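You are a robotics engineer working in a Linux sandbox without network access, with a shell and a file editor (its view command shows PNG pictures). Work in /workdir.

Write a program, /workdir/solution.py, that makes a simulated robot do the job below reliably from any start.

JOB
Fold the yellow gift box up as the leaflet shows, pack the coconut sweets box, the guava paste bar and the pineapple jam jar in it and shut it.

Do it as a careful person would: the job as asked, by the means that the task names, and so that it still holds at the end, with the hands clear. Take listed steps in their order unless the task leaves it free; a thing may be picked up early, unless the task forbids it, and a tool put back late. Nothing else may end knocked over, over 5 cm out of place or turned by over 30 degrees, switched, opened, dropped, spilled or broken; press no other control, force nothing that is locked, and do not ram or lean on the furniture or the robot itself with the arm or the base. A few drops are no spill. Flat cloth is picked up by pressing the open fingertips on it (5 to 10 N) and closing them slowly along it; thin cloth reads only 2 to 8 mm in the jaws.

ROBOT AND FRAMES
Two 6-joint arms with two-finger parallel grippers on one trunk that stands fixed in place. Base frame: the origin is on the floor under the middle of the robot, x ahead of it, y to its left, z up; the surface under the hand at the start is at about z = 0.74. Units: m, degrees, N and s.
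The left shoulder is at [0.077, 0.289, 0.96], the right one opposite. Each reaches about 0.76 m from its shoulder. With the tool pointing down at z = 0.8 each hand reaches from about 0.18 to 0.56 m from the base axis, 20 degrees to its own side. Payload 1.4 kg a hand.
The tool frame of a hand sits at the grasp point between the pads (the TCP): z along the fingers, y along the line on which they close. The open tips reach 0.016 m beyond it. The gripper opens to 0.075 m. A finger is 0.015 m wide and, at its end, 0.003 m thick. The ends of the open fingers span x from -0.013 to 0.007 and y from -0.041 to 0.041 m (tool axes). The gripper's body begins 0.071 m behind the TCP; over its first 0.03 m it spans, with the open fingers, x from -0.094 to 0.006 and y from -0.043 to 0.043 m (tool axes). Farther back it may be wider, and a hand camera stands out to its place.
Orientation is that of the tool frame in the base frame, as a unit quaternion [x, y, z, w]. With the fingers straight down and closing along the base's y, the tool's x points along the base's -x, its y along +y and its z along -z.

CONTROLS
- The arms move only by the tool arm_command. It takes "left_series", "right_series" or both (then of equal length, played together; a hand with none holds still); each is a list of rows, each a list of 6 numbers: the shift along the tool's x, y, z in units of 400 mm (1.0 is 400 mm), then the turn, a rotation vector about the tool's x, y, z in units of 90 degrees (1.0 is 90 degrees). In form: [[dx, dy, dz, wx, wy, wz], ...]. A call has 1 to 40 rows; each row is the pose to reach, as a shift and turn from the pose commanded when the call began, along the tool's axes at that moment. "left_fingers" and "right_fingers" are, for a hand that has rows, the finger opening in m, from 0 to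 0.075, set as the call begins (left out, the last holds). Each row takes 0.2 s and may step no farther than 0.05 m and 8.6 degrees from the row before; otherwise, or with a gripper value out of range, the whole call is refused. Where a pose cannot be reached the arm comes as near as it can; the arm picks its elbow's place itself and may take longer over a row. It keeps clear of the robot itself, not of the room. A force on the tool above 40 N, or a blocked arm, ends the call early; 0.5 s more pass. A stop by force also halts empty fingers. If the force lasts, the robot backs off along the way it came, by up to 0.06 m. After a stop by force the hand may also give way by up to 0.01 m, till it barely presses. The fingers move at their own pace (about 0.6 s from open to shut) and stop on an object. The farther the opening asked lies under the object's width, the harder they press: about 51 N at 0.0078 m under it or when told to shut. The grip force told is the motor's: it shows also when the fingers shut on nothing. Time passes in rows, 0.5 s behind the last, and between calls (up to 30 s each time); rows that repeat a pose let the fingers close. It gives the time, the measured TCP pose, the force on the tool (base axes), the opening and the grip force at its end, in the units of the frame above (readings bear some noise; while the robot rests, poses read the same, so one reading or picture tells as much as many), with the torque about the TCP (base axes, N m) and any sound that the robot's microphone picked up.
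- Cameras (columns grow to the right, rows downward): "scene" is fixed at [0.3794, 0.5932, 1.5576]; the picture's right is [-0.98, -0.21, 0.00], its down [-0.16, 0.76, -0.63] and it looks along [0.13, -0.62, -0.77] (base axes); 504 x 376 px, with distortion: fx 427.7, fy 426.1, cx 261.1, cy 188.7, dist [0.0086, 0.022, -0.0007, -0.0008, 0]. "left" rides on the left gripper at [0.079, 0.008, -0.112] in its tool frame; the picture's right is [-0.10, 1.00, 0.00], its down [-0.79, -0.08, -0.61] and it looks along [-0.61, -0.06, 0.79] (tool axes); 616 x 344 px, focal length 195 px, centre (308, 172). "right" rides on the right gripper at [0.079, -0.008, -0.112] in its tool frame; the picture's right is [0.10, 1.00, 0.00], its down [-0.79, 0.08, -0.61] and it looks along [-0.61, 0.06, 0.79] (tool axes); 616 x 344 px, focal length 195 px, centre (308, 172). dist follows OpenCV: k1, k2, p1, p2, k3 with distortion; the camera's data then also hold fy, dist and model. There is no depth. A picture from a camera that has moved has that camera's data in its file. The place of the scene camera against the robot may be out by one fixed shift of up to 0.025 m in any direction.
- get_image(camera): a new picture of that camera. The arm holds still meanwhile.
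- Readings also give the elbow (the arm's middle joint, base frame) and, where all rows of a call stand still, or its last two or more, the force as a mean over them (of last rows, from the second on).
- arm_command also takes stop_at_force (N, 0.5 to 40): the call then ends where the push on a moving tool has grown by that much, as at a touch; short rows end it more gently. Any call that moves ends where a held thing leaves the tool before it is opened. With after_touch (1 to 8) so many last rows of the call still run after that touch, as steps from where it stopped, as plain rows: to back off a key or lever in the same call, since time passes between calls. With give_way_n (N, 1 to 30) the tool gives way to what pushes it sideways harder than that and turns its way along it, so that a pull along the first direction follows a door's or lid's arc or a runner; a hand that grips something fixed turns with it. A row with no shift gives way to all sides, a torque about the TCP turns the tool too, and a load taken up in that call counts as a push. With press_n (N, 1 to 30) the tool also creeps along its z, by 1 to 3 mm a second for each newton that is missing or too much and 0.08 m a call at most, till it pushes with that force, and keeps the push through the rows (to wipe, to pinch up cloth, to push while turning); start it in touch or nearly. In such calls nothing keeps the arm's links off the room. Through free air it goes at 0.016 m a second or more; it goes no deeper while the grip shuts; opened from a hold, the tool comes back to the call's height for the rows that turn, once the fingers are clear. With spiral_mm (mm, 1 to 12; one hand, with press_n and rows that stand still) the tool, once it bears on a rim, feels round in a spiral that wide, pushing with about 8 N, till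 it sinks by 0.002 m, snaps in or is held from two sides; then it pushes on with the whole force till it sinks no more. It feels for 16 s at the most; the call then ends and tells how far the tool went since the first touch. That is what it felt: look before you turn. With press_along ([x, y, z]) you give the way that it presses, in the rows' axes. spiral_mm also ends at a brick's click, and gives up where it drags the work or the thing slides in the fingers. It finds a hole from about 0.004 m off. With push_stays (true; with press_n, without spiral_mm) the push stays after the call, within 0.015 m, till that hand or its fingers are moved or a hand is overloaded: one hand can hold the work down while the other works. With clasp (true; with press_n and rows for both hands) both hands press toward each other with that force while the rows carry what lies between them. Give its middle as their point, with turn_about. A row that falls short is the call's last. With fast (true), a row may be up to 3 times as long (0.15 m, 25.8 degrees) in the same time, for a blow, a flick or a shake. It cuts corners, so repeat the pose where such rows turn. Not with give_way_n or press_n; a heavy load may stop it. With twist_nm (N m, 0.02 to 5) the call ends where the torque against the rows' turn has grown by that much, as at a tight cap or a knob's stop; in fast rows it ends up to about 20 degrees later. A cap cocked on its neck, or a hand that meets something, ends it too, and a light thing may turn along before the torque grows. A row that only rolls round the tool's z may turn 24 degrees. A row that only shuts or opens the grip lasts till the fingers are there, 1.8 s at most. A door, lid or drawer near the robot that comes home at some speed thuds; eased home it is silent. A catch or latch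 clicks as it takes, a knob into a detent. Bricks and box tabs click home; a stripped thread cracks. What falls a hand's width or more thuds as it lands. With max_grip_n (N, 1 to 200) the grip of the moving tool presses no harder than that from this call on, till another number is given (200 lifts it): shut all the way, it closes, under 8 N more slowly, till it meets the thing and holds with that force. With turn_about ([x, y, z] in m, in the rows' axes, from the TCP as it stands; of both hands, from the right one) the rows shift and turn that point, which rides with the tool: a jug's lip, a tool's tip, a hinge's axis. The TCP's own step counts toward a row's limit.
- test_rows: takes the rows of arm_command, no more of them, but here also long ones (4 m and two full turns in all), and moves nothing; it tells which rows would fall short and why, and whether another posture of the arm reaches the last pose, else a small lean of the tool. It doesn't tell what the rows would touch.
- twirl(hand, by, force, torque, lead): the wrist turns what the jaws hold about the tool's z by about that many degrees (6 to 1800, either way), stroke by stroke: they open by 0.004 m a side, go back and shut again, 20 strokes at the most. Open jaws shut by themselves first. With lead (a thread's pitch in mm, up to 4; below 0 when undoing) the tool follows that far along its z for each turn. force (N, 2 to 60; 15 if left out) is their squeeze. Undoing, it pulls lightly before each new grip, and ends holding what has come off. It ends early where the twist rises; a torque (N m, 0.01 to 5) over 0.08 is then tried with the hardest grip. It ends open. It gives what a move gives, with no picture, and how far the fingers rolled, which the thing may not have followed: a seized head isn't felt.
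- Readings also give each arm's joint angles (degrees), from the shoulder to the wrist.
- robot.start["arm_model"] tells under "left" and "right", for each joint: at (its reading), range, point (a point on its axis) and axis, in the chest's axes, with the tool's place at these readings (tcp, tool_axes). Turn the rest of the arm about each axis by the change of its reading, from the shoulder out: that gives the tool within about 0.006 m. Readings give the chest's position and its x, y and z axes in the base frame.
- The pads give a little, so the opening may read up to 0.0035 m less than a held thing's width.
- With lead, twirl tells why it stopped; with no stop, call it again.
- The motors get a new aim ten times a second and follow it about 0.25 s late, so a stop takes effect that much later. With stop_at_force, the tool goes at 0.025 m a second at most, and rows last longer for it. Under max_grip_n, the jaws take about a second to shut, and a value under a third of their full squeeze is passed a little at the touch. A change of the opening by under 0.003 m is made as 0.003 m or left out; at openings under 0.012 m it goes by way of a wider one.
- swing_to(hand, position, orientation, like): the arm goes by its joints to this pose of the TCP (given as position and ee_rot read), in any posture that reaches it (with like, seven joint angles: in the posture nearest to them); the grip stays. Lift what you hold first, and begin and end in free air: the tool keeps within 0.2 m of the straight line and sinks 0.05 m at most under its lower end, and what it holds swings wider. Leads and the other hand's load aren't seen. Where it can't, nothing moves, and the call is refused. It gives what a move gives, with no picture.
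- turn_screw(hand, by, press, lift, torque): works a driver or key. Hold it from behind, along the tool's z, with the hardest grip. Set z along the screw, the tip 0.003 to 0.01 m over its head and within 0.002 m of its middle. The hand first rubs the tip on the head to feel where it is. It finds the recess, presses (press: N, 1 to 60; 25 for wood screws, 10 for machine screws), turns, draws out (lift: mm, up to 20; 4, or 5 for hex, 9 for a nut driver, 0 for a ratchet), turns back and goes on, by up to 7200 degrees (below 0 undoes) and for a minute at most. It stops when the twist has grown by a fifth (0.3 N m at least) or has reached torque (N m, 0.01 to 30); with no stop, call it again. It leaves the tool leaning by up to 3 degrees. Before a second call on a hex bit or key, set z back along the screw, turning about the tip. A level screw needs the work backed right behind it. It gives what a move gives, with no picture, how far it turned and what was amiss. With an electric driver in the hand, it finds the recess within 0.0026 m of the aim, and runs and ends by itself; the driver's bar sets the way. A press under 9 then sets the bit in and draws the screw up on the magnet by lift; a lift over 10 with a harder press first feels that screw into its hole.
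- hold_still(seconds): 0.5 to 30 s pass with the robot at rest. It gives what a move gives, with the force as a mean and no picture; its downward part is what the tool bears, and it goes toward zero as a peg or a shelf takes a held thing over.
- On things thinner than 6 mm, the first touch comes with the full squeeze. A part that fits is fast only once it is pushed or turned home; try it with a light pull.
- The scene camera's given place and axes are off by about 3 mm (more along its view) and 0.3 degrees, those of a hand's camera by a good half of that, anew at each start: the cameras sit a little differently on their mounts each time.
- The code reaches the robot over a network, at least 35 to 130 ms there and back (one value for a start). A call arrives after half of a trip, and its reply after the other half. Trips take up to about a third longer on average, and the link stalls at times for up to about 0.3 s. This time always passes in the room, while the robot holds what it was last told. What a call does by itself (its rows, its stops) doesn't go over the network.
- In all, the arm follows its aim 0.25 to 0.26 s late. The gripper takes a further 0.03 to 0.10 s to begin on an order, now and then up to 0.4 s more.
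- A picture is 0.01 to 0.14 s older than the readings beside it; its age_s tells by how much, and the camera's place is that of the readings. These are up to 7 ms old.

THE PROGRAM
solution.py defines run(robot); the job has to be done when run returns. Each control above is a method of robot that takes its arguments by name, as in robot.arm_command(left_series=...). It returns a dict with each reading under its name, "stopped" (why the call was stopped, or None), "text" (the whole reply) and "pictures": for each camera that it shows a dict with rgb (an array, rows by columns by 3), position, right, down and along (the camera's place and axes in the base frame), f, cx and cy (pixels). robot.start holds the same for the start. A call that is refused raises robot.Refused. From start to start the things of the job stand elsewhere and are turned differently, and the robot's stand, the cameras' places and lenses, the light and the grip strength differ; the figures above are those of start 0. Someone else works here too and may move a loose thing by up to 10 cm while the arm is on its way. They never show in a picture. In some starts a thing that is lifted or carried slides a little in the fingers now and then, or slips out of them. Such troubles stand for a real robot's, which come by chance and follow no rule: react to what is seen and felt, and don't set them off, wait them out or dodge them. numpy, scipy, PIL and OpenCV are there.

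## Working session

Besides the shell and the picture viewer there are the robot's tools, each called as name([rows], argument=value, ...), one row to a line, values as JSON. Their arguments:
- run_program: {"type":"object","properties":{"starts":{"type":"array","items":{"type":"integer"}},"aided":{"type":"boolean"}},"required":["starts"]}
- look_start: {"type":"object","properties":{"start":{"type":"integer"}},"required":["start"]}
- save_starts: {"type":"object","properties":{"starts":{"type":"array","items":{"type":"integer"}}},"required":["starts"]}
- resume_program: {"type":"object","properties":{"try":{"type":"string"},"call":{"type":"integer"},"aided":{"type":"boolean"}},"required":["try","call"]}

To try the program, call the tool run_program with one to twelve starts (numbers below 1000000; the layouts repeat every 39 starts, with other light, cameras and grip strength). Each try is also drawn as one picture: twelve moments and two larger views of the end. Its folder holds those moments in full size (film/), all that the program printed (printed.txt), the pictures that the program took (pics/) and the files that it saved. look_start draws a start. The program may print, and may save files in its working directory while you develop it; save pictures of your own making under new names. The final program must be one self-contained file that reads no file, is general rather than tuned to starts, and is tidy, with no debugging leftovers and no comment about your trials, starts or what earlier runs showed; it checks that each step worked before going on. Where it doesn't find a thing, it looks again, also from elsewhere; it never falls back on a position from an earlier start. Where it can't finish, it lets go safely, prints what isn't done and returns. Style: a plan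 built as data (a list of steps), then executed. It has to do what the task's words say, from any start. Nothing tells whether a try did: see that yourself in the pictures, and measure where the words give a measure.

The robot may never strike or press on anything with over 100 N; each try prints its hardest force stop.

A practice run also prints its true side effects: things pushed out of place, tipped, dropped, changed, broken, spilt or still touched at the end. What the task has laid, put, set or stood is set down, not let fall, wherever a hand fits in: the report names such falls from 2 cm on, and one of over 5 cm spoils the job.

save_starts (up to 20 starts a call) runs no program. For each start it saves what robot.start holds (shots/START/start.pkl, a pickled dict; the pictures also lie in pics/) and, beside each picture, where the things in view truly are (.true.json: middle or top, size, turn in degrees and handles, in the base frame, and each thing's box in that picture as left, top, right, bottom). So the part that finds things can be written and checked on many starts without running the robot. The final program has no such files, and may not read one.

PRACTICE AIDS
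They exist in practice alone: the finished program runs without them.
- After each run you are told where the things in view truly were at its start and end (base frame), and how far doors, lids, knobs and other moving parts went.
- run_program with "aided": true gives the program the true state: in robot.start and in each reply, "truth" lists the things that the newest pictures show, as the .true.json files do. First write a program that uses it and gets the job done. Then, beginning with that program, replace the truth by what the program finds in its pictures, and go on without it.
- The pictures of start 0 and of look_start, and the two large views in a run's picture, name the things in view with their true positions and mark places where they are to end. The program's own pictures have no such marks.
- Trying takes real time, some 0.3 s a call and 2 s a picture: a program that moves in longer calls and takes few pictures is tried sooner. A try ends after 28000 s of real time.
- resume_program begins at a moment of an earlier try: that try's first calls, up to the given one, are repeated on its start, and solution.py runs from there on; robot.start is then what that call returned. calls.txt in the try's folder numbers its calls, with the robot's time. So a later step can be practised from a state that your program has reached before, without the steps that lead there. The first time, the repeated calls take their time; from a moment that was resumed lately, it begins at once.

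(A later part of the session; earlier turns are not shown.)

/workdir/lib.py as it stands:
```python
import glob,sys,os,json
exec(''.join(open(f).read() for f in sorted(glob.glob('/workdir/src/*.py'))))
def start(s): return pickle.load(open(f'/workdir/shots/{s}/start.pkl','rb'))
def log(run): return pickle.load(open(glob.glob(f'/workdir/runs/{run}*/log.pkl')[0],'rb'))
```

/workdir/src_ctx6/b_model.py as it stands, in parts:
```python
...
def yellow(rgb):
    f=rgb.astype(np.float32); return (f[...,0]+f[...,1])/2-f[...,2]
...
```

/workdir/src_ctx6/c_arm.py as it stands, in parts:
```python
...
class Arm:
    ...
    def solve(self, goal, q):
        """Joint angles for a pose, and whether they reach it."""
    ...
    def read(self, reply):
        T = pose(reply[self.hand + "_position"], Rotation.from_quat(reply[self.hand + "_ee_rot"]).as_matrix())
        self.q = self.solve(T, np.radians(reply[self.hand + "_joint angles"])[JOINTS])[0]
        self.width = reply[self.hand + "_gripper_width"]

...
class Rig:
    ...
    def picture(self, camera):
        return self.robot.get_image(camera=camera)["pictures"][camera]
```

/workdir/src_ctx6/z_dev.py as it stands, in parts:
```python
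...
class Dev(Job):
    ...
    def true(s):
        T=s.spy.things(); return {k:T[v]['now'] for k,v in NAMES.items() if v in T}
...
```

```bash
cd /workdir; grep -l "'edge'" e*.py; grep -h "" runs/022_start7/printed.txt | cut -c1-150 | head -20; for f in e12 e13 e16 e17; do echo "--- $f"; cat $f.py | cut -c1-220; done; cat flat.py | head -40
```

```text
e10.py
e12.py
e14.py
e15.py
19  [0.399, 0.096, 0.741] -78.0 0 
24  [0.379, 0.095, 0.741] -77.0 0 
[0.3744 0.0965 0.2339]
MARK edge 27
  ! 28 None [" as far as the arm can: row 17 (row 17: the arm would meet the robot's body; short by 0.003 m and 3.0 degrees)"]
Traceback (most recent call last):
  File "solution.py", line 401, in run
    rig.move(left=P(-125,20),right=B@tool((-10,-45,20),45,80),fingers={'left':w/1000,'right':.07}); rig.settle(*HANDS); rep()
    ~~~~~~~~^^^^^^^^^^^^^^^^^^^^^^^^^^^^^^^^^^^^^^^^^^^^^^^^^^^^^^^^^^^^^^^^^^^^^^^^^^^^^^^^^^^^^^
  File "solution.py", line 272, in move
    self.take(self.robot.arm_command(**call, **options))
              ~~~~~~~~~~~~~~~~~~~~~~^^^^^^^^^^^^^^^^^^^
  File "solution.py", line 351, in call
    if 'out of reach' in r['text'] and name!='test_rows': raise RuntimeError('reach')
                                                          ^^^^^^^^^^^^^^^^^^^^^^^^^^^
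RuntimeError: reach
--- e12
def run(robot):
    spy=Spy(robot); rig,S=thaw(spy,'022_start7','edge'); B=S['B']
    try:
        w=74; pt=np.array([0,-w/2,16.])
        def tip(h,p=TIP*1000): return (apply(inv(B)@rig.arm[h].pose(),p/1000)*1000).round(1)
        def rep(t=''): print(tip('left',pt),tip('right'),rig.reply['left_wrist_force'],end=' '); spy.angles(t)
        def P(u,z,t=27):
            c,s=cs(t); c2,s2=cs(15); Z=np.array([s*c2,-s2,-c*c2]); Y=np.array([c,0,s])
            return B@aim((u,55,z),Z,np.cross(Y,Z),pt)
        H=B@tool((20,-80,4),45,70)
        print(P(0,0)[:3,:3])
        rig.move(left=P(-115,30),right=B@tool((20,-80,20),45,70),fingers={'left':w/1000,'right':.07}); rig.settle(*HANDS); rep()
        rig.move(right=H,left=P(-112,-14),step=.006); rep()
        rig.move(right=[H]*3,push={'right':(0,0,-9)}); rep()
        rig.move(left=P(-93,-14),step=.005); rep()
        for a in (0,20,40,60,80,95):
            c,s=cs(a); rig.move(left=P(-56.5-33*c,33*s),step=.005); rep(a)
        rig.picture('left')
        for a in (80,60,45,30,15):
            c,s=cs(a); rig.move(left=P(-56.5-33*c,33*s),step=.005); rep(a)
        rig.move(left=P(-118,10),step=.01);rep('free')
        rig.picture('scene');spy.angles('free')
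    finally: spy.save()
--- e13
import re
def run(robot):
    rig=Rig(robot); rng=np.random.default_rng(0); out=[]; U=rng.uniform
    def ok(h,T,q=None):
        a=rig.arm[h]; q,r=a.solve(T,a.q if q is None else q)
        return q if r and np.all(np.abs(q-a.limits.mean(1))<np.diff(a.limits)[:,0]/2-.05) else None
    def rows(h,Ts): return [np.r_[D[:3,3]/.4,rotvec(D)/(np.pi/2)].tolist() for D in [inv(rig.arm[h].command)@T for T in Ts]]
    t0=time.time()
    while len(out)<420:
        body=len(out)>=320
        if not body:
            p=np.array([U(340,480),U(40,180),U(750,830)]); d=np.array([U(-120,120),-U(200,300),U(-20,20)])
            a=(U(0,50),U(-110,40),U(-100,100)); b=(U(15,55),U(-10,110),U(-100,100)); e=np.array([U(-40,40),U(-10,30),U(-20,20)])
            L=[tool(p,*a)]*38; R=[tool(p+d+(e-d)*s,*b) for s in np.linspace(0,1,38)]
            L=[tool(p+[0,80,0],*a)]+L; R=[R[0]]+R
        else:
            p=np.array([400,U(0,300),U(740,800)]); a=(U(0,55),U(-80,50),U(-100,100))
            L=[tool(p-[s,0,0],*a) for s in np.linspace(0,200,39)]; R=[rig.arm['right'].command@pose((-.05,-.2,0))]*39
        Q={}
        for h,P in zip(HANDS,(L,R)):
            Q[h]=[]; q=None
            for T in P:
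                q=ok(h,T,q)
                if q is None: break
                Q[h].append(q)
        n=min(len(v) for v in Q.values())
        if n<25: continue
        r=robot.test_rows(left_series=rows('left',L[:n]),right_series=rows('right',R[:n]))
        if len(out)<3: print(r['text'][:700])
        out.append(dict(body=body,L=L[:n],R=R[:n],Q={h:v[:n] for h,v in Q.items()},text=r['text']))
    pickle.dump(out,open('oracle.pkl','wb')); print(time.time()-t0)
--- e16
def run(robot):
    spy=Spy(robot); rig,S=thaw(spy,'028_start7','pinch'); B=S['B']
    try:
        h='left'; A=rig.arm[h]
        def fw(): return spy.things()['front wall']['now']
        def rep(t=''): print(t,rig.reply['t'],fw(),rig.reply[h+'_wrist_force'],rig.reply[h+'_ft_torque'])
        def wait(s): rig.take(spy.hold_still(seconds=s))
        H=on_table(.39,.09,.25)@hinge('front')
        J=lambda a,r=24,**k: H@jaws(a,r,-30,-15,-1,**k)
        for dwell in (0,30):
            rig.move(left=[J(a) for a in np.linspace(70,112,5)],push={h:(0,0,-1)}); rep('bent')
            for k in range(dwell//10): wait(10); rep('dwell')
            rig.move(left=[J(a) for a in np.linspace(112,70,5)],push={h:(0,0,0)}); rep()
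            rig.move(fingers={h:.05},hold=2); rep('rest')
            for s in (1,2,4,8,15,30): wait(s); rep(' ')
            if not dwell: rig.move(left=J(58)); rig.move(fingers={h:0},hold=4)
    finally: spy.save()
--- e17
def run(robot):
    X=Lab(robot,'028_start7','pinch'); rig=X.rig; L,R=rig.arm['left'],rig.arm['right']
    try:
        B=X.B=place(392,92,15)
        J=lambda B,a,r=22,al=-30,le=-15,c=-1: B@hinge('front')@jaws(a,r,al,le,c)
        rig.move(left=[J(B,a) for a in (70,85,100)],push={'left':(0,0,-2)}); X.rep('bent')
        B2=place(400,190,-10)
        rig.move(left=J(B,75),push={'left':(0,0,-1)}); rig.move(left=J(B2,75),right=tool((380,-150,900),20,30))
        rig.move(left=J(B2,50),push={'left':Z0}); rig.move(fingers={'left':.04},hold=2); rig.move(left=J(B2,60,90))
        rig.move(left=J(B2,90,110,0,0,-1)); rig.move(left=B2@tool((-56,0,110),0,0,0)); rig.move(left=J(B2,90,110,0,0,1))
        B=X.see('regrasp',expect=B2); print(planar(B)); a=X.now('front wall',50)
        P=lambda B,a,r=18: J(B,a,r,25,0,1)
        rig.move(left=[P(B,a+15,75),P(B,a+10,45),P(B,a+10)]); rig.move(fingers={'left':0},hold=4,max_grip_n=30); X.rep('pinch','left')
        B3=place(410,260,-90)
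        rig.move(left=[P(between(B,B3,s),a+10) for s in (.25,.5,.75,1)]); B=X.see('turned',expect=B3); print(planar(B))
        X.mark('turned',a=a)
        H=B3@hinge('back')
        W=lambda p,lean=55: H@tool(p,lean,180,-90)
        rig.move(left=lift(25)@P(B3,a-10),right=W((230,0,60)),fingers={'right':0}); X.see('lifted')
        rig.move(left=lift(40)@P(B3,a-20)); X.see('lifted',cam='right')
    finally: X.spy.save()
from scipy.optimize import least_squares
from scipy.ndimage import map_coordinates
def flat_outline(step=0.004):
    pts=[];nrm=[]
    def inside(p): return any(cv2.pointPolygonTest((P*1000).astype(np.float32),(float(p[0]*1000),float(p[1]*1000)),False)>=0 for P in POLY.values())
    for P,hole in [(P,0) for P in POLY.values()]+[(np.array(S)/1000,1) for S in SLOTS]:
        sg=np.sign(np.sum(P[:,0]*np.roll(P[:,1],-1)-P[:,1]*np.roll(P[:,0],-1)))*(-1 if hole else 1)
        for a,b in zip(P,np.roll(P,-1,0)):
            L=np.linalg.norm(b-a); n=int(L/step+.5)
            if L<0.004: continue
            o=sg*np.array([b[1]-a[1],a[0]-b[0]])/L
            for s in (np.arange(n)+.5)/n:
                p=a+(b-a)*s
                if hole or not (inside(p+o*.001) or inside(p+o*.005)): pts.append([*p,CARD]);nrm.append([*o,0])
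    return np.array(pts),np.array(nrm)
FP,FN=flat_outline()
def yellow(rgb):
    f=rgb.astype(np.float32); return (f[...,0]+f[...,1])/2-f[...,2]
def sample(im,px): return map_coordinates(im,[px[...,1],px[...,0]],order=1,mode='nearest')
def fit_flat(c,X,ranges=(30,20,12,6,3,3)):
    "X: box in camera"
    Y=yellow(c['rgb']); V=c['rgb'].max(-1).astype(np.float32); H,W=Y.shape
    for rng in ranges:
        px=project(c,apply(X,FP)); tn=project(c,apply(X,FP+np.cross([0,0,1],FN)*.001))-px
        n=np.stack([tn[:,1],-tn[:,0]],1); n/=np.linalg.norm(n,axis=1)[:,None]+1e-9
        n*=np.sign(np.sum(n*(project(c,apply(X,FP+FN*.001))-px),1))[:,None]
        s=np.arange(-rng,rng+.1,.25); Q=px[:,None]+s[None,:,None]*n[:,None]
        g=sample(Y,Q-n[:,None]*.8)-sample(Y,Q+n[:,None]*.8)
        g*=(sample(V,Q+n[:,None]*5)>85)
        k=(g*(1-.5*(s/rng)**2)).argmax(1); i=np.arange(len(k))
        ok=(g[i,k]>25)&(px[:,0]>3)&(px[:,0]<W-4)&(px[:,1]>3)&(px[:,1]<H-4)&(apply(X,FP)[:,2]>.03)
        q=Q[i,k][ok]; nn=n[ok]
        f=lambda x: np.sum((project(c,apply(X@twist(x),FP[ok]))-q)*nn,1)
        r=least_squares(f,np.zeros(6),loss='cauchy',f_scale=rng/6,x_scale=[1,1,1,5,5,5],max_nfev=15)
        X=X@twist(r.x)
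    return X,(np.abs(r.fun)<1).sum(),ok.sum(),np.median(np.abs(r.fun))
def true_box(things):
    T={t['name']:t for t in things}; b=T['yellow gift box']
    A=[t['axis'] for n,t in T.items() if 'pivot' in t]
    known={'front wall':(-81.7,0),'back wall':(82,0),'left front ear':(-80.7,119.6),'right front ear':(-80.7,-119.6),'left back ear':(80.7,119.6),'right back ear':(80.7,-119.6),'left inner wall':(0,181.2),'right inner wall':(0,-181.2),'left outer wall':(0,124),'right outer wall':(0,-124),'left wall top':(0,152.8),'right wall top':(0,-152.8)}
```

```bash
cd /workdir; cut -c1-200 e10.py; cut -c1-200 e8.py | head -30; ls runs | tr '\n' ' '; python3 - <<'P'
import cv2,numpy as np
ims=[cv2.resize(cv2.imread(f'shots/{s}/pics/000_scene.png'),None,fx=.62,fy=.62,interpolation=cv2.INTER_AREA) for s in range(0,12)]
cv2.imwrite('v/a.png',np.vstack([np.hstack(ims[i:i+4]) for i in range(0,12,4)]))
P
```

```text
def run(robot):
    spy=Spy(robot); rig,S=thaw(spy,'007_start7','cal'); B=S['B']
    try:
        A=rig.arm['left']
        D=lambda x,y,z: tool((x,y,740+z),15,-20,20)
        rig.move(left=D(500,110,20),right=B@tool((-50,-200,150),20,60),fingers={'left':.074}); rig.settle('left')
        rig.move(left=D(500,110,3),step=.006); rig.move(left=[A.goal]*2,push={'left':(0,0,-6)})
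        rig.move(left=D(360,100,3),step=.015,hold=1); spy.angles()
        rig.move(left=A.goal,push={'left':(0,0,0)}); rig.move(left=D(430,100,25))
        rig.move(left=D(430,100,3),step=.006); rig.move(left=[A.goal]*2,push={'left':(0,0,-6)})
        rig.move(left=D(430-1.5*(spy.things()['box']['centre'][0]*1000-365),100,3),step=.015,hold=1); spy.angles()
        rig.move(left=A.goal,push={'left':(0,0,0)}); rig.move(left=D(330,170,60)); rig.picture('scene')
        B=true_box(spy.last['truth']); print(planar(B))
        spy.mark('edge',freeze(rig,B=B))
        w=50; pt=np.array([0,-w/2,16.])
        def tip(h,p=TIP*1000): return (apply(inv(B)@rig.arm[h].pose(),p/1000)*1000).round(1)
        def rep(t=''): print(tip('left',pt),tip('right'),rig.reply['left_wrist_force'],end=' '); spy.angles(t)
        c,s=cs(35); Z=(s,0,-c); X=(0,1,0)
        if aim((0,0,0),Z,X)[2,1]<0: pt[1]*=-1
        P=lambda u,z: B@aim((u,70,z),Z,X,pt)
        H=B@tool((-10,-45,4),45,80)
        rig.move(left=P(-125,20),right=B@tool((-10,-45,20),45,80),fingers={'left':w/1000,'right':.07}); rig.settle(*HANDS); rep()
        rig.move(right=H,left=P(-115,-12),step=.006); rep()
        rig.move(right=[H]*3,push={'right':(0,0,-9)}); rep()
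        rig.move(left=P(-96,-10),step=.005); rep()
        for a in (0,20,40,60,80,95):
            c,s=cs(a); rig.move(left=P(-56.5-38*c,38*s),step=.005); rep(a)
        rig.picture('left')
        for a in (80,60,45,30,15):
            c,s=cs(a); rig.move(left=P(-56.5-38*c,38*s),step=.005); rep(a)
        rig.move(left=P(-140,10),step=.01);rep('free')
        rig.picture('scene');spy.angles('free')
    finally: spy.save()
def run(robot):
    spy=Spy(robot); rig,S=thaw(spy,'007_start7','cal'); B=S['B']
    try:
        w=30; pt=np.array([0,-w/2,16.]); U=B[:3,0]
        def tip(h,p=TIP*1000): return (apply(inv(B)@rig.arm[h].pose(),p/1000)*1000).round(1)
        def rep(t=''): print(tip('left',pt),tip('right'),rig.reply['left_wrist_force'],end=' '); spy.angles(t)
        c,s=cs(-2); Z=(s,0,-c); X=(0,1,0)
        if aim((0,0,0),Z,X)[0,1]<0: pt[1]*=-1
        P=lambda u,z: B@aim((u,75,z),Z,X,pt)
        H=B@tool((-10,-45,4),45,80)
        rig.move(left=P(-115,20),right=B@tool((-10,-45,20),45,80),fingers={'left':w/1000,'right':.07}); rig.settle(*HANDS); rep()
        rig.move(right=H,left=P(-110,-1),step=.006); rep()
        rig.move(right=[H]*3,push={'right':(0,0,-9)}); rep()
        rig.move(left=P(-107,-1.5),right=H,step=.002,push={'left':U*4,'right':np.array([0,0,-9])-U*2}); rep()
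        rig.move(left=P(-107,4),step=.003); rep(); rig.move(left=P(-105,14),step=.004); rep()
        rig.move(left=[P(-94,10)],step=.004,push={'left':(0,0,0),'right':(0,0,-9)}); rep()
        for a in (20,40,60,80,95):
            c,s=cs(a); rig.move(left=P(-56.5-38*c,38*s),step=.005); rep(a)
        rig.picture('left')
        for a in (80,60,45,30,15):
            c,s=cs(a); rig.move(left=P(-56.5-38*c,38*s),step=.005); rep(a)
        rig.move(left=P(-140,30),step=.01);rep('free')
        rig.picture('scene');spy.angles('free')
    finally: spy.save()
003_start0 004_start0 005_start3 005_start7 006_start7 007_start7 008_start7 009_start7 010_start7 011_start7 012_start7 013_start7 014_start7 015_start7 016_start7 017_start7 018_start7 019_start7 020_start7 021_start7 022_start7 023_start7 024_start7 025_start7 026_start7 027_start7 028_start7 029_start7 030_start7 031_start7 032_start7 033_start3 033_start7 034_start7 035_start7 036_start7 037_start7 038_start7 039_start7 040_start7 041_start7 042_start7 043_start7 044_start7 045_start7 046_start7 047_start7 048_start7 049_start7 050_start7 051_start7 052_start7 053_start7 054_start7 055_start7 056_start7 057_start7 058_start7 059_start7 060_start7 061_start7 062_start7 063_start7 064_start7 065_start7 066_start7 067_start7 
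```

View /workdir/v/a.png

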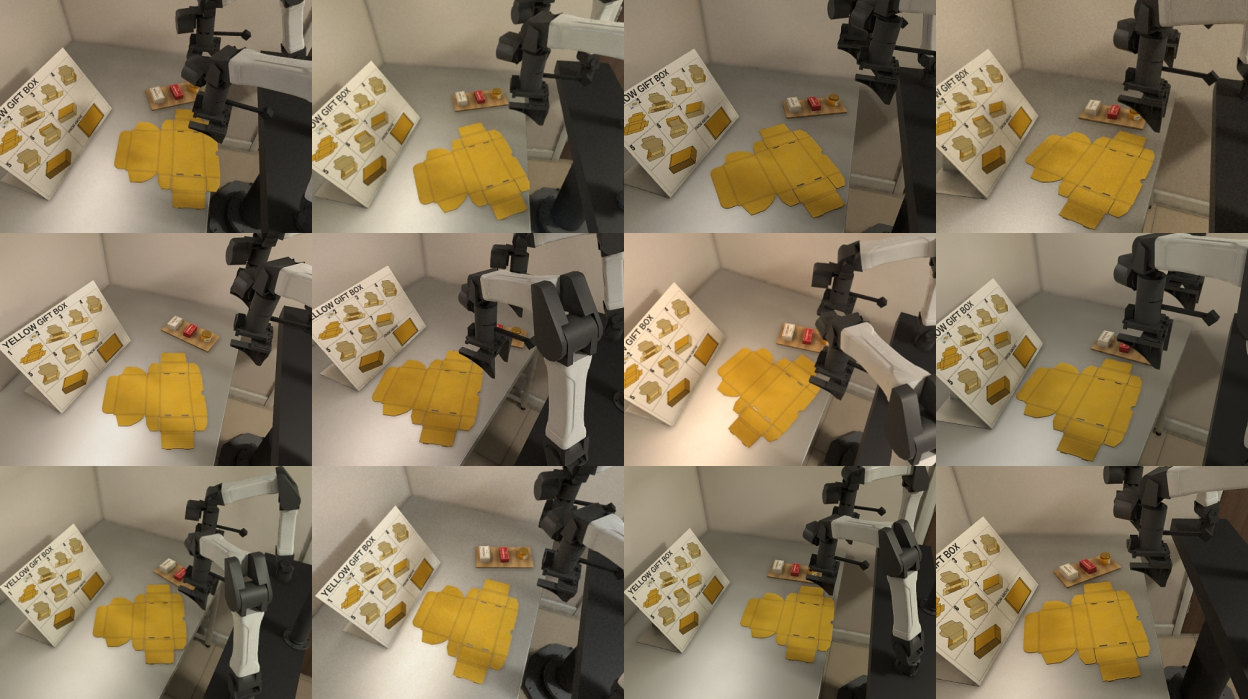

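```bash
cd /workdir; cat > d4.py <<'E'
from lib import *
for run in ('022_start7','021_start7'):
  for e in log(run):
    r=e['r']
    if 'left_position' in r and r.get('truth') and e['n']<28:
        b=[t for t in r['truth'] if t['name']=='yellow gift box'][0]
        print(e['n'],r['left_position'],r['left_wrist_force'],(e['arm']['left']['goal'][:3,3]).round(3),b['centre'],b['yaw'])
  break
S=start(3); print([k for k in S]); print({k:(v if k!='rgb' else v.shape) for k,v in S['pictures']['scene'].items()})
print({k:(v if k!='rgb' else v.shape) for k,v in S['pictures']['left'].items()})
T=json.load(open('shots/3/pics/000_scene.true.json'))
for t in T['things'][:5]: print(t)
E
python3 d4.py; cat dry.py; cat pr
```

```text
14 [0.5009, 0.1064, 0.777] [-1.9, -0.3, 0.6] [0.496 0.111 0.775] [0.481, 0.098, 0.741] -84.0
15 [0.4955, 0.108, 0.7768] [-2.2, 0.5, -0.1] [0.496 0.111 0.775] [0.481, 0.098, 0.741] -84.0
16 [0.4967, 0.1082, 0.7768] [-3.0, 1.1, 0.8] [0.496 0.111 0.775] [0.481, 0.098, 0.741] -84.0
17 [0.4965, 0.1083, 0.7635] [-1.0, -0.4, 2.0] [0.496 0.111 0.758] [0.481, 0.098, 0.741] -84.0
18 [0.4974, 0.1104, 0.7624] [-2.9, 0.8, 9.3] [0.496 0.111 0.758] [0.481, 0.098, 0.741] -84.0
19 [0.3719, 0.1014, 0.7638] [3.8, -1.0, 4.3] [0.356 0.101 0.758] [0.399, 0.096, 0.741] -78.0
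20 [0.3718, 0.1011, 0.7635] [2.5, 0.2, 5.7] [0.356 0.101 0.758] [0.398, 0.096, 0.741] -78.0
21 [0.4345, 0.0992, 0.7846] [-1.1, 0.5, 1.1] [0.426 0.101 0.78 ] [0.397, 0.095, 0.742] -78.0
22 [0.4245, 0.1004, 0.7635] [-1.4, -0.2, 3.5] [0.426 0.101 0.758] [0.397, 0.095, 0.741] -78.0
23 [0.4243, 0.1014, 0.7621] [-0.7, -0.1, 9.6] [0.426 0.101 0.758] [0.397, 0.095, 0.741] -78.0
24 [0.3953, 0.0989, 0.7641] [3.8, -1.1, 5.1] [0.378 0.101 0.758] [0.379, 0.095, 0.741] -77.0
25 [0.395, 0.0986, 0.7638] [2.5, 0.8, 5.1] [0.378 0.101 0.758] [0.379, 0.095, 0.741] -77.0
26 [0.3311, 0.172, 0.8167] [1.4, -0.2, 0.0] [0.326 0.171 0.815] [0.374, 0.096, 0.742] -77.0
['stopped', 'text', 't', 'left_position', 'left_ee_rot', 'left_wrist_force', 'left_ft_torque', 'left_gripper_width', 'left_grip_force', 'left_joint angles', 'left_elbow', 'right_position', 'right_ee_rot', 'right_wrist_force', 'right_ft_torque', 'right_gripper_width', 'right_grip_force', 'right_joint angles', 'right_elbow', 'chest position', 'chest axes', 'pictures', 'arm_model']
{'position': array([0.247 , 0.7323, 1.3393]), 'right': array([-0.9445, -0.3284,  0.    ]), 'down': array([-0.1782,  0.5125, -0.84  ]), 'along': array([ 0.2759, -0.7934, -0.5426]), 'f': 472.1, 'cx': 261.1, 'cy': 188.7, 'fy': 470.3, 'dist': array([ 0.0086,  0.022 , -0.0007, -0.0008,  0.    ]), 'model': 'radial', 'age_s': 0.029, 'rgb': (376, 504, 3)}
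{'position': array([0.2256, 0.1406, 1.0905]), 'right': array([0.1077, 0.9941, 0.0027]), 'down': array([ 0.7791, -0.0861,  0.6209]), 'along': array([ 0.6176, -0.0648, -0.7839]), 'f': 195.1, 'cx': 308.0, 'cy': 172.0, 'age_s': 0.019, 'rgb': (344, 616, 3)}
{'name': 'yellow gift box', 'centre': [0.44, 0.102, 0.741], 'size': [0.196, 0.113, 0.003], 'yaw': -97.0, 'tilt': 0, 'foot_top_z': [0.74, 0.743], 'box': [227, 237, 327, 322]}
{'name': 'coconut sweets box', 'centre': [0.6, -0.194, 0.765], 'size': [0.072, 0.042, 0.03], 'yaw': -86.0, 'tilt': 0, 'foot_top_z': [0.75, 0.78], 'box': [241, 161, 265, 187]}
{'name': 'yellow gift box inside', 'top': [0.444, 0.101, 0.743], 'size': [0.152, 0.086], 'yaw': -97.0}
{'name': 'guava paste bar', 'centre': [0.515, -0.196, 0.762], 'size': [0.072, 0.036, 0.024], 'yaw': -86.0, 'tilt': 0, 'foot_top_z': [0.75, 0.774], 'box': [276, 168, 297, 194]}
{'name': 'pineapple jam jar', 'centre': [0.433, -0.198, 0.769], 'size': [0.043, 0.043, 0.039], 'yaw': -89.0, 'tilt': 0, 'foot_top_z': [0.75, 0.789], 'box': [311, 174, 330, 194]}
"""dry run of solution.py against a kinematic mock: python3 dry.py RUN CALL | START"""
import sys,runpy,copy
from chk import *
class Mock:
    class Refused(Exception): pass
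    def __init__(s,st):
        s.start=st; s.base=start(7) if 'arm_model' not in st else st; s.arm={h:Arm(s.base,h) for h in HANDS}; s.r=dict(st); s.r.setdefault('text','')
        for a in s.arm.values(): a.read(st)
        s.cmd={h:a.chain(a.q)[0] for h,a in s.arm.items()}
    def arm_command(s,**kw):
        for h,a in s.arm.items():
            if h+'_series' in kw:
                for row in kw[h+'_series']:
                    T=s.cmd[h]@pose(np.array(row[:3])*.4,spin(np.array(row[3:])*np.pi/2)); q,ok=a.solve(T,a.q)
                    if ok: a.q=q
                s.cmd[h]=T; T=a.chain(a.q)[0]
                s.r[h+'_position']=T[:3,3].tolist(); s.r[h+'_ee_rot']=Rotation.from_matrix(T[:3,:3]).as_quat().tolist(); s.r[h+'_joint angles']=np.degrees(np.insert(a.q,2,0)).tolist()
            if h+'_fingers' in kw: s.r[h+'_gripper_width']=kw[h+'_fingers']
        s.n=getattr(s,'n',0)+1; P={h:arm_parts(h,a.q,s.r[h+'_gripper_width']) for h,a in s.arm.items()}
        d=dist(P['left'],P['right'],far=.012)
        if d[1]: print('call',s.n,'arms',round(d[0]*1000),d[1:],file=sys.stderr)
        for h in HANDS:
            V=np.concatenate([apply(U,p.V) for p,U in P[h]]); x=V[V[:,2]<.88,0].min(initial=1)
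            if V[:,1].min()<-.47: print('call',s.n,h,'wall',round(V[:,1].min(),3),file=sys.stderr)
            d=dist(P[h],GOODS,far=.005)
            if d[1] and 'G' in sys.argv: print('call',s.n,h,'goods',round(d[0]*1000),d[1:],file=sys.stderr)
            if x<.175: print('call',s.n,h,'body',round(x,3),file=sys.stderr)
        s.r['stopped']=None; s.r['text']=''; return dict(s.r)
    def swing_to(s,**k): return dict(s.r,stopped=None,text='')
    def hold_still(s,seconds): return dict(s.r)
    def get_image(s,camera): return dict(s.r,pictures={camera:s.base['pictures'][camera]},text='',stopped=None)
if __name__=='__main__':
    st=[e for e in log(sys.argv[1]) if e['n']<=int(sys.argv[2]) and 'left_position' in e['r']][-1]['r']
    os.makedirs('/tmp/dry',exist_ok=True); os.chdir('/tmp/dry')
    import io,contextlib
    try:
        with contextlib.redirect_stdout(io.StringIO()): runpy.run_path('/workdir/solution.py')['run'](Mock(st))
        print('dry ok')
    except Exception as e:
        import traceback; tb=traceback.extract_tb(e.__traceback__)
        print('FAIL',repr(e)[:200]); [print('   ',f.lineno,f.name,f.line[:150]) for f in tb if f.filename.endswith('solution.py') and f.name not in('move','motor_path')]
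#!/bin/bash
# last run's printed, without the wall angles
d=$(ls -d /workdir/runs/${1:-}* | tail -1); sed -E 's/ (front|fear.|bear.|outer.|top.|inner.)=-?[0-9]+//g' $d/printed.txt | head -${2:-100}
```

```bash
cd /workdir
mkdir -p new; cat > new/a_geom.py <<'E'
"""Folds a flat gift box with two arms, packs three sweets in it and shuts it.

Poses are 4 x 4 matrices in the base frame, in metres. The box's own frame has u toward the lid, v to its left
and z up; places on the box are written in millimetres and all angles in degrees.
"""
from collections import namedtuple

import cv2
import numpy as np
from numpy.linalg import inv, norm
from scipy.ndimage import map_coordinates
from scipy.optimize import least_squares
from scipy.spatial.transform import Rotation

HANDS = ("left", "right")
OTHER = {"left": "right", "right": "left"}
SIGN = {"left": 1, "right": -1}
TABLE = 0.74
TABLE_EDGE = 0.305


class Trouble(Exception):
    """A step can't be carried on as it was begun."""


# ------------------------------------------------------------------ geometry

def unit(v):
    v = np.asarray(v, float)
    return v / (norm(v, axis=-1, keepdims=True) + 1e-12)


def cs(degrees):
    return np.cos(np.radians(degrees)), np.sin(np.radians(degrees))


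def way(degrees):
    """Direction in a frame's x-z plane."""
    return np.insert(cs(degrees), 1, 0)


def spin(vector):
    return cv2.Rodrigues(np.array(vector, float))[0]


def rot(axis, degrees):
    axis = np.eye(3)["xyz".index(axis)] if isinstance(axis, str) else axis
    return spin(np.radians(degrees) * unit(axis))


def rotvec(R):
    return Rotation.from_matrix(R[:3, :3]).as_rotvec()


def pose(position=(0, 0, 0), R=np.eye(3)):
    T = np.eye(4)
    T[:3, :3], T[:3, 3] = R, position
    return T


def shift(x=0, y=0, z=0):
    return pose(np.array([x, y, z]) / 1000)


def twist(x):
    return pose(x[:3], spin(x[3:6]))


def apply(T, points):
    return np.asarray(points) @ T[:3, :3].T + T[:3, 3]


def between(A, B, s):
    return pose(A[:3, 3] + s * (B[:3, 3] - A[:3, 3]), A[:3, :3] @ spin(s * rotvec(A[:3, :3].T @ B[:3, :3])))


def gap(A, B):
    """Distance (mm) and turn between two poses."""
    return 1000 * norm(A[:3, 3] - B[:3, 3]), np.degrees(norm(rotvec(A[:3, :3].T @ B[:3, :3])))


def place(x, y, yaw):
    """Pose of something that lies on the table."""
    return pose((x / 1000, y / 1000, TABLE), rot("z", yaw))


def planar(T):
    return np.array([1000 * T[0, 3], 1000 * T[1, 3], np.degrees(np.arctan2(T[1, 0], T[0, 0]))])


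def aim(at, fingers, camera, side=0.0):
    """Hand pose with the fingertips at a place (mm). With side, it is the tip that lies so far along the tool's y."""
    z = unit(fingers)
    y = unit(np.cross(z, camera))
    R = np.stack([np.cross(y, z), y, z], 1)
    return pose((np.array(at) - R @ (0, side, 16)) / 1000, R)


def poke(at, lean, heading, camera):
    """Hand pose with the fingers leaning toward one heading and the camera standing out toward another."""
    R = rot("z", heading) @ rot("y", -lean)
    return aim(at, R @ (0, 0, -1), R @ rot("z", camera - heading) @ (1, 0, 0))


def polar(r, angle, along=0.0, off=0.0):
    """Point in a crease's frame, on a flap that stands at an angle; off is toward the flap's outer face."""
    return r * way(angle) + off * way(angle - 90) + (0, along, 0)


def jaws(angle, r, along, slant=0.0, camera=1, off=0.0, tilt=None, side=0.0):
    """Hand pose in a crease's frame: the fingers lie in the flap's plane, or at tilt, and point at the crease."""
    R = rot("y", -(angle if tilt is None else tilt)) @ rot("z", slant)
    return aim(polar(r, angle, along, off), R @ (-1, 0, 0), R @ (0, camera, 0), side)


E
cat > new/b_blank.py <<'E'
# ------------------------------------------------------------------ the blank

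CARD = 2.7
Panel = namedtuple("Panel", "parent crease outward outline")


def cut_blank():
    """Every panel with its parent, a point on its crease, the way from there into it, and its outline."""
    def both_halves(half):
        return half + [(u, -v) for u, v in half[::-1]]

    def arc(u, v, r, first, last, count):
        return [(u + r * cs(a)[0], v + r * cs(a)[1]) for a in np.linspace(first, last, count)]

    ear = [(60, 95), (104.5, 95), (103.5, 122), (91, 147), (63, 147), (60, 143.5)]
    inner = [(54, 156.2), (51, 206), (39.5, 206), (39, 209), (20, 209), (19.5, 206)]
    wing = [(109, 87.3), (208, 87.3), (194.5, 129.5), (156, 129.5), (135, 117), (119, 104), (111, 94)]
    panels = {
        "base": Panel(None, None, None, both_halves([(-56.5, 98.2), (56.5, 98.2)])),
        "front": Panel("base", (-56.5, 0), (-1, 0), both_halves([(-56.5, 95), (-107, 95)] + arc(-107, 0, 11, 90, 15, 4))),
        "back": Panel("base", (56.5, 0), (1, 0), both_halves([(56.5, 95), (107.5, 95)])),
        "lid": Panel("back", (107.5, 0), (1, 0), both_halves([(107.5, 87.3), (216, 87.3)])),
        "tuck": Panel("lid", (216, 0), (1, 0), both_halves([(216, 82.5)] + arc(238.5, 60.5, 22, 90, 0, 5))),
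    }
    for side, s in SIGN.items():
        for name, parent, v, outline in (
                ("front ear", "front", 95, [(-u, v) for u, v in ear]),
                ("back ear", "back", 95, ear),
                ("outer", "base", 98.2, [(-57, 98.2), (57, 98.2), (57, 149.3), (-57, 149.3)]),
                ("top", side + " outer", 149.3, [(-54, 149.3), (54, 149.3), (54, 156.2), (-54, 156.2)]),
                ("inner", side + " top", 156.2, inner + [(-u, v) for u, v in inner[::-1]]),
                ("wing", "lid", 87.3, wing)):
            panels[f"{side} {name}"] = Panel(parent, (0, s * v), (0, s), [(u, s * v) for u, v in outline])
    return panels


PANELS = cut_blank()


def panel_poses(angle):
    """How each panel has moved from where it lay in the flat blank."""
    poses = {"base": np.eye(4)}
    for name, panel in list(PANELS.items())[1:]:
        pivot = np.array([*panel.crease, CARD / 2]) / 1000
        R = rot((panel.outward[1], -panel.outward[0], 0), angle.get(name, 0))
        poses[name] = poses[panel.parent] @ pose(pivot - R @ pivot, R)
    return poses


def crease_frame(name, angle):
    """Frame of a panel's crease in the box: x where the panel would lie unfolded, y along the crease."""
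    panel = PANELS[name]
    heading = np.degrees(np.arctan2(panel.outward[1], panel.outward[0]))
    return panel_poses(angle)[panel.parent] @ shift(*panel.crease, CARD / 2) @ pose(R=rot("z", heading))


def carried_by(name, parent):
    return name is not None and (name == parent or carried_by(PANELS[name].parent, parent))


def rim_points(outline, spacing=5):
    """Points (m) along a panel's outline on its lower face, and the outline's direction there."""
    points, tangents = [], []
    for a, b in zip(np.array(outline), np.roll(outline, -1, 0)):
        count = max(1, round(norm(b - a) / spacing))
        points += [(*(a + (b - a) * (k + 0.5) / count), 0) for k in range(count)]
        tangents += [(*unit(b - a), 0)] * count
    return np.array(points) / 1000, np.array(tangents)


RIMS = {name: rim_points(panel.outline) for name, panel in PANELS.items()}
RIM_PANEL = np.concatenate([[name] * len(rim[0]) for name, rim in RIMS.items()])


def rims(box, angle):
    """The rim points of all panels in the base frame: on the lower and upper faces, and their directions."""
    poses = [(box @ T, RIMS[name]) for name, T in panel_poses(angle).items()]
    lower = np.concatenate([apply(T, rim[0]) for T, rim in poses])
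    upper = np.concatenate([apply(T, rim[0] + (0, 0, CARD / 1000)) for T, rim in poses])
    return lower, upper, np.concatenate([rim[1] @ T[:3, :3].T for T, rim in poses])


E
cat > new/c_see.py <<'E'
# ------------------------------------------------------------------ seeing

def camera_pose(picture):
    axes = np.array([picture["right"], picture["down"], picture["along"]]).T
    return pose(picture["position"], Rotation.from_matrix(axes).as_matrix())


def sample(image, pixels, order=1):
    return map_coordinates(image, [pixels[..., 1], pixels[..., 0]], order=order, mode="constant")


class View:
    """A picture, its camera's pose, and how far (mm, degrees) that pose may be out."""

    def __init__(self, picture, T, doubt):
        self.picture, self.T = picture, T
        self.doubt = np.repeat([doubt[0] / 1000, np.radians(doubt[1])], 3)
        self.rgb = picture["rgb"].astype(np.float32)
        red, green, blue = np.moveaxis(cv2.GaussianBlur(self.rgb, (0, 0), 0.7), -1, 0)
        self.yellow = self.rgb[..., :2].mean(-1) - self.rgb[..., 2]
        self.card = ((green - blue) > 0.36 * (green + blue + 12)) & (green > 0.55 * red)
        self.other = ~self.card & (np.maximum(red, green) > 80)
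        self.vote = self.card - 2.0 * self.other

    def project(self, points):
        """Pixels of points, and whether they lie before the camera."""
        c, local = self.picture, apply(inv(self.T), points)
        x, y = np.moveaxis(local[..., :2] / np.maximum(local[..., 2:], 0.01), -1, 0)
        if "dist" in c:
            k1, k2, p1, p2, k3 = c["dist"]
            r2 = x * x + y * y
            scale = 1 + r2 * (k1 + r2 * (k2 + r2 * k3))
            x, y = (x * scale + 2 * p1 * x * y + p2 * (r2 + 2 * x * x), y * scale + p1 * (r2 + 2 * y * y) + 2 * p2 * x * y)
        return np.stack([c["cx"] - 0.5 + c["f"] * x, c["cy"] - 0.5 + c.get("fy", c["f"]) * y], -1), local[..., 2] > 0.02

    def silhouette(self, lower, upper):
        """The pixels that the box would cover."""
        mask = np.zeros(self.card.shape, np.uint8)
        for face in (lower, upper):
            pixels, ahead = self.project(face)
            pixels = np.round(np.clip(pixels, -4000, 4000) * 8).astype(np.int32)
            for name in PANELS:
                outline = pixels[(RIM_PANEL == name) & ahead]
                if len(outline) > 2:
                    cv2.fillPoly(mask, [outline], 1, shift=3)
        return cv2.morphologyEx(mask, cv2.MORPH_CLOSE, np.ones((3, 3), np.uint8))

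    def edges(self, lower, upper, tangents, reach):
        """Match the box's silhouette to the yellow's edge, within reach (m).

        Gives the rim points that found an edge, their places, how their pixels move outward as they move,
        how far outward the edge lies, and how many rim points were in plain sight."""
        mask = self.silhouette(lower, upper)
        (low, ahead), high = self.project(lower), self.project(upper)[0]
        normals = unit(self.project(lower + tangents * 0.001)[0] - low) @ ((0, 1), (-1, 0))
        middle = (low + high) / 2
        beyond = 2.5 + np.abs(np.sum((high - low) * normals, 1, keepdims=True)) / 2
        normals *= np.where(sample(mask, middle + normals * beyond, 0), -1, 1)[:, None]
        outer = np.sum((high - low) * normals, 1, keepdims=True) > 0
        points, pixels = np.where(outer, upper, lower), np.where(outer, high, low)
        inside = np.all((pixels > 6) & (pixels < np.array(mask.shape[::-1]) - 7), 1)
        bare = [sample(mask, pixels + normals * step, 0) for step in (-3, 2, 5)]
        k = np.flatnonzero(ahead & inside & (bare[0] > 0) & (bare[1] + bare[2] == 0))
        points, pixels, normals = points[k], pixels[k], normals[k]

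        span = np.clip(reach * self.picture["f"] / norm(points - self.T[:3, 3], axis=1), 2, 40)
        steps = np.linspace(-1, 1, 41) * span[:, None]
        line = pixels[:, None] + steps[..., None] * normals[:, None]
        out = normals[:, None]
        fall = sample(self.yellow, line - 0.8 * out) - sample(self.yellow, line + 0.8 * out)
        fall *= sample(self.card, line - 2.5 * out, 0) & sample(self.other, line + 3 * out, 0)
        best = np.argmax(fall * (1 - 0.5 * np.linspace(-1, 1, 41) ** 2), 1)
        found = fall[np.arange(len(k)), best] > 10
        slopes = np.stack([np.sum((self.project(points + 1e-4 * e)[0] - pixels) * normals, 1) for e in np.eye(3)], 1) / 1e-4
        in_sight = np.all([sample(self.card | self.other, pixels + normals * step, 0) for step in (-3, 3)], 0)
        return k[found], points[found], slopes[found], steps[np.arange(len(k)), best][found], in_sight.sum()


def fit_box(views, box, angle, loose=(), reaches=(24, 16, 10, 6, 4, 3, 3), doubt=(30, 10)):
    """Fit the box's place, the loose creases and the cameras' small errors to the silhouettes in all views.

    Gives the place, the angles, and the numbers of rim points that agree and that were in sight."""
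    loose, start, cameras = list(loose), dict(angle), [view.T for view in views]
    own = 3 + len(loose)
    spread = np.concatenate([[doubt[0] / 1000] * 2, np.radians([doubt[1]] + [12] * len(loose))] + [v.doubt for v in views])
    moved = [np.array([carried_by(name, crease) for name in RIM_PANEL]) for crease in loose]
    x, origin = np.zeros(len(spread)), planar(box)
    for reach in reaches:
        shape, rows, misses, in_sight = rims(box, angle), [], [], 0
        creases = [box @ crease_frame(name, angle) for name in loose]
        for i, view in enumerate(views):
            k, points, slopes, miss, count = view.edges(*shape, reach / 1000)
            row = np.zeros((len(k), len(x)))
            row[:, :2], row[:, 2] = slopes[:, :2], np.cross(points - box[:3, 3], slopes)[:, 2]
            for j, crease in enumerate(creases):
                row[:, 3 + j] = -np.cross(points - crease[:3, 3], slopes) @ crease[:3, 1] * moved[j][k]
            R = view.T[:3, :3]
            row[:, own + 6 * i:own + 6 * i + 6] = -np.c_[slopes @ R, np.cross(points - view.T[:3, 3], slopes) @ R]
            rows.append(row)
            misses.append(miss)
            in_sight += count
        J, miss, step = np.concatenate(rows), np.concatenate(misses), np.zeros(len(x))
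        for scale in (reach / 2, reach / 3, reach / 4, reach / 5):
            weight = 1 / (scale ** 2 + (miss - J @ step) ** 2) / 4
            step = np.linalg.solve(J.T * weight @ J + np.diag(spread ** -2.0), J.T @ (weight * miss) - x / spread ** 2)
        x += step
        box = place(*(origin + np.r_[1000 * x[:2], np.degrees(x[2])]))
        angle = {**start, **{name: start[name] + np.degrees(x[3 + j]) for j, name in enumerate(loose)}}
        for i, view in enumerate(views):
            view.T = cameras[i] @ twist(x[own + 6 * i:])
    return box, angle, int(np.sum(np.abs(miss - J @ step) < 1.2)), int(in_sight)


def search_box(views, near, angle, far=130, turn=45):
    """The place, up to so far from an expected one, at which most of the box falls on yellow."""
    points = np.mean(rims(np.eye(4), angle)[:2], 0)[::4]
    best = planar(near)
    for span, count, yaws in ((far, 27, np.arange(-turn, turn + 1, 5)), (12, 7, np.arange(-4, 5, 2))):
        grid = np.stack(np.meshgrid(*[np.linspace(-span, span, count)] * 2, [0]), -1).reshape(-1, 3)
        scores = []
        for yaw in yaws:
            spots = apply(place(*(best + (0, 0, yaw))), points) + grid[:, None] / 1000
            seen = [(view, *view.project(spots)) for view in views]
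            scores.append(sum((sample(cv2.blur(view.vote, (5, 5)), pixels, 0) * ahead).sum(1) for view, pixels, ahead in seen))
        i, j = np.unravel_index(np.argmax(scores), np.shape(scores))
        best = best + grid[j] + (0, 0, yaws[i])
    return place(*best)


def scan_crease(views, box, angle, name, options):
    """The angle of one crease, out of some options, that explains the pictures best."""
    def score(option):
        shape = rims(box, {**angle, name: option})[:2]
        return sum(np.sum((view.card - 1.0 * view.other)[view.silhouette(*shape) > 0]) for view in views)
    scores = np.array([score(option) for option in options])
    return options[np.argmax(scores - 0.3 * np.abs(np.array(options) - angle[name]))]


E
cat > nlib.py <<'E'
"""offline helpers for the new sources"""
import glob,sys,os,json,pickle,time
exec(''.join(open(f).read() for f in sorted(glob.glob('/workdir/new/*.py'))))
np.set_printoptions(precision=2, suppress=True, linewidth=200)
def start(s): return pickle.load(open(f'/workdir/shots/{s}/start.pkl','rb'))
def log(run): return pickle.load(open(glob.glob(f'/workdir/runs/{run}*/log.pkl')[0],'rb'))
def things(s,cam='scene'): return json.load(open(glob.glob(f'/workdir/shots/{s}/pics/*{cam}.true.json')[0]))['things']
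def sheet(ims,name='v/a.png',n=3):
    H=max(i.shape[0] for i in ims); W=max(i.shape[1] for i in ims); ims=[np.pad(i,((0,H-i.shape[0]),(0,W-i.shape[1]),(0,0))) for i in ims]
    ims=ims+[ims[0]*0]*(-len(ims)%n); cv2.imwrite(name,np.vstack([np.hstack(ims[i:i+n]) for i in range(0,len(ims),n)])[...,::-1])
def overlay(view,box,angle,k=1,text=''):
    im=cv2.resize(view.picture['rgb'],None,fx=k,fy=k,interpolation=cv2.INTER_AREA if k<1 else cv2.INTER_CUBIC)
    px,ah=view.project(rims(box,angle)[1])
    for p in (px[ah]+.5)*k-.5:
        if 0<=p[0]<im.shape[1]-1 and 0<=p[1]<im.shape[0]-1: im[int(p[1]+.5),int(p[0]+.5)]=(0,0,255)
    cv2.putText(im,text,(4,14),0,.45,(255,0,255),1); return im
E
cat > new/z_dev.py <<'E'
# ---- development aids
import pickle, time
NAMES={'front':'front wall','back':'back wall','lid':'lid','tuck':'tuck flap'}
for _w in HANDS: NAMES.update({_w+' front ear':_w+' front ear',_w+' back ear':_w+' back ear',_w+' outer':_w+' outer wall',_w+' top':_w+' wall top',_w+' inner':_w+' inner wall',_w+' wing':_w+' lid wing'})
def short(k): return k if ' ' not in k else k[0].upper()+''.join(w[0] for w in k.split()[1:])
def true_angles(things):
    T={t['name']:t for t in things or []}; return {k:T['yellow gift box '+v]['now'] for k,v in NAMES.items() if 'yellow gift box '+v in T}
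def true_box(things):
    T={t['name']:t for t in things or []}; P=[];Q=[]
    known={'front wall':(-56.5,0),'back wall':(56.5,0),'left outer wall':(0,98.2),'right outer wall':(0,-98.2)}
    for n,p in known.items():
        if 'yellow gift box '+n in T: P.append(p); Q.append(T['yellow gift box '+n]['pivot'][:2])
    if 'yellow gift box' in T: P.append((0,0)); Q.append(T['yellow gift box']['centre'][:2])
    if len(P)<2: return None
    P=np.array(P)@[1,1j];Q=np.array(Q)@[1,1j]*1000
    a=np.angle(np.sum((Q-Q.mean())*np.conj(P-P.mean()))); t=Q.mean()-P.mean()*np.exp(1j*a)
    return place(t.real,t.imag,np.degrees(a))
E
cat > v1.py <<'E'
from nlib import *
t0=time.time(); E=[]
for s in range(39):
    S=start(s); B=true_box(things(s)); c=S['pictures']['scene']; v=View(c,camera_pose(c),(2,.2))
    A={n:0 for n in PANELS}; X=search_box([v],place(450,105,0),A); X,_,ok,n=fit_box([v],X,A)
    # camera from the true box
    w=View(c,camera_pose(c),(20,.4)); w.T=B@inv(X)@v.T; fit_box([w],B,A,doubt=(.01,.01))
    # table edge
    xs=np.arange(.25,.37,.001); ys=np.arange(.36,.5,.004); P=np.stack(np.meshgrid(xs,ys,[.74]),-1)[:,:,0]; px=w.project(P)[0]
    g=sample(w.rgb.mean(-1),px); g=np.median(np.abs(g[:,3:]-g[:,:-3]),0)
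    print(s,(planar(X)-planar(B)).round(1),ok,n,'edge %.3f'%(xs[g.argmax()]+.0015),round(g.max()),end=' | ' if s%2==0 else '\n')
print(time.time()-t0)
E
python3 v1.py
```

```text
0 [ -6.7 -11.1   0. ] 256 251 edge 0.252 0 | 1 [ 5.5 10.9 -0. ] 306 307 edge 0.252 0
2 [-11.4 -13.8   0. ] 299 297 edge 0.252 0 | 3 [-13.   -5.1   0.3] 304 306 edge 0.252 0
4 [-6.6  8.6  0.2] 301 307 edge 0.252 0 | 5 [ -1.5 -12.    0.3] 269 272 edge 0.252 0
6 [-7.8  5.   0.2] 279 281 edge 0.252 0 | 7 [0.9 6.3 0. ] 303 299 edge 0.252 0
8 [13.6 -2.2 -0.1] 303 308 edge 0.252 0 | 9 [-14.3 -17.8  -0.1] 300 305 edge 0.252 0
10 [ 19.  -12.1   0.3] 295 289 edge 0.252 0 | 11 [14.2 -5.3 -0.1] 310 308 edge 0.252 0
12 [10.3  1.3  0.5] 306 307 edge 0.252 0 | 13 [24.4 -8.5 -0.2] 242 257 edge 0.358 1
14 [ 15.9 -12.9   0.1] 309 309 edge 0.252 0 | 15 [-13.2 -12.7  -0.2] 236 288 edge 0.301 76
16 [ -8.1 -18.3   0.4] 294 295 edge 0.309 14 | 17 [  7.8 123.  -55.2] 40 202 edge 0.316 2
18 [16.6 -3.1  0.1] 311 311 edge 0.252 0 | 19 [-14.6 -11.4   0.2] 289 285 edge 0.368 1
20 [-14.2  -6.2   0.1] 298 303 edge 0.252 0 | 21 [2.1 3.5 0. ] 285 285 edge 0.252 0
22 [12.6  3.4  0.1] 314 315 edge 0.252 0 | 23 [-4.6  5.6 -0.1] 272 274 edge 0.252 0
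24 [ -5.  -18.9  -0.2] 306 304 edge 0.252 0 | 25 [ -8.7 -17.9   0.4] 290 295 edge 0.304 83
26 [ -7.4 -11.8   0.1] 300 295 edge 0.305 33 | 27 [11.6  0.2  0.1] 305 307 edge 0.252 0
28 [  8.7 -19.7   0.1] 285 283 edge 0.252 0 | 29 [16.2 16.6 18.6] 61 289 edge 0.351 18
30 [-5.1 -4.5  0.2] 292 285 edge 0.252 0 | 31 [ 4.3  5.8 -0.1] 287 288 edge 0.252 0
32 [-14.1 -14.8  -0. ] 301 302 edge 0.252 0 | 33 [ -3.  -15.9   0.1] 304 306 edge 0.252 0
34 [-2.5 -2.3  0.2] 251 262 edge 0.252 0 | 35 [-12.7  -7.6  -0.2] 294 291 edge 0.252 0
36 [  1.  -21.3   0. ] 260 265 edge 0.252 0 | 37 [-22.3 -12.2  -0.3] 262 262 edge 0.252 0
38 [-3.5  3.7  0.2] 291 296 edge 0.357 1 | 23.364186763763428
```

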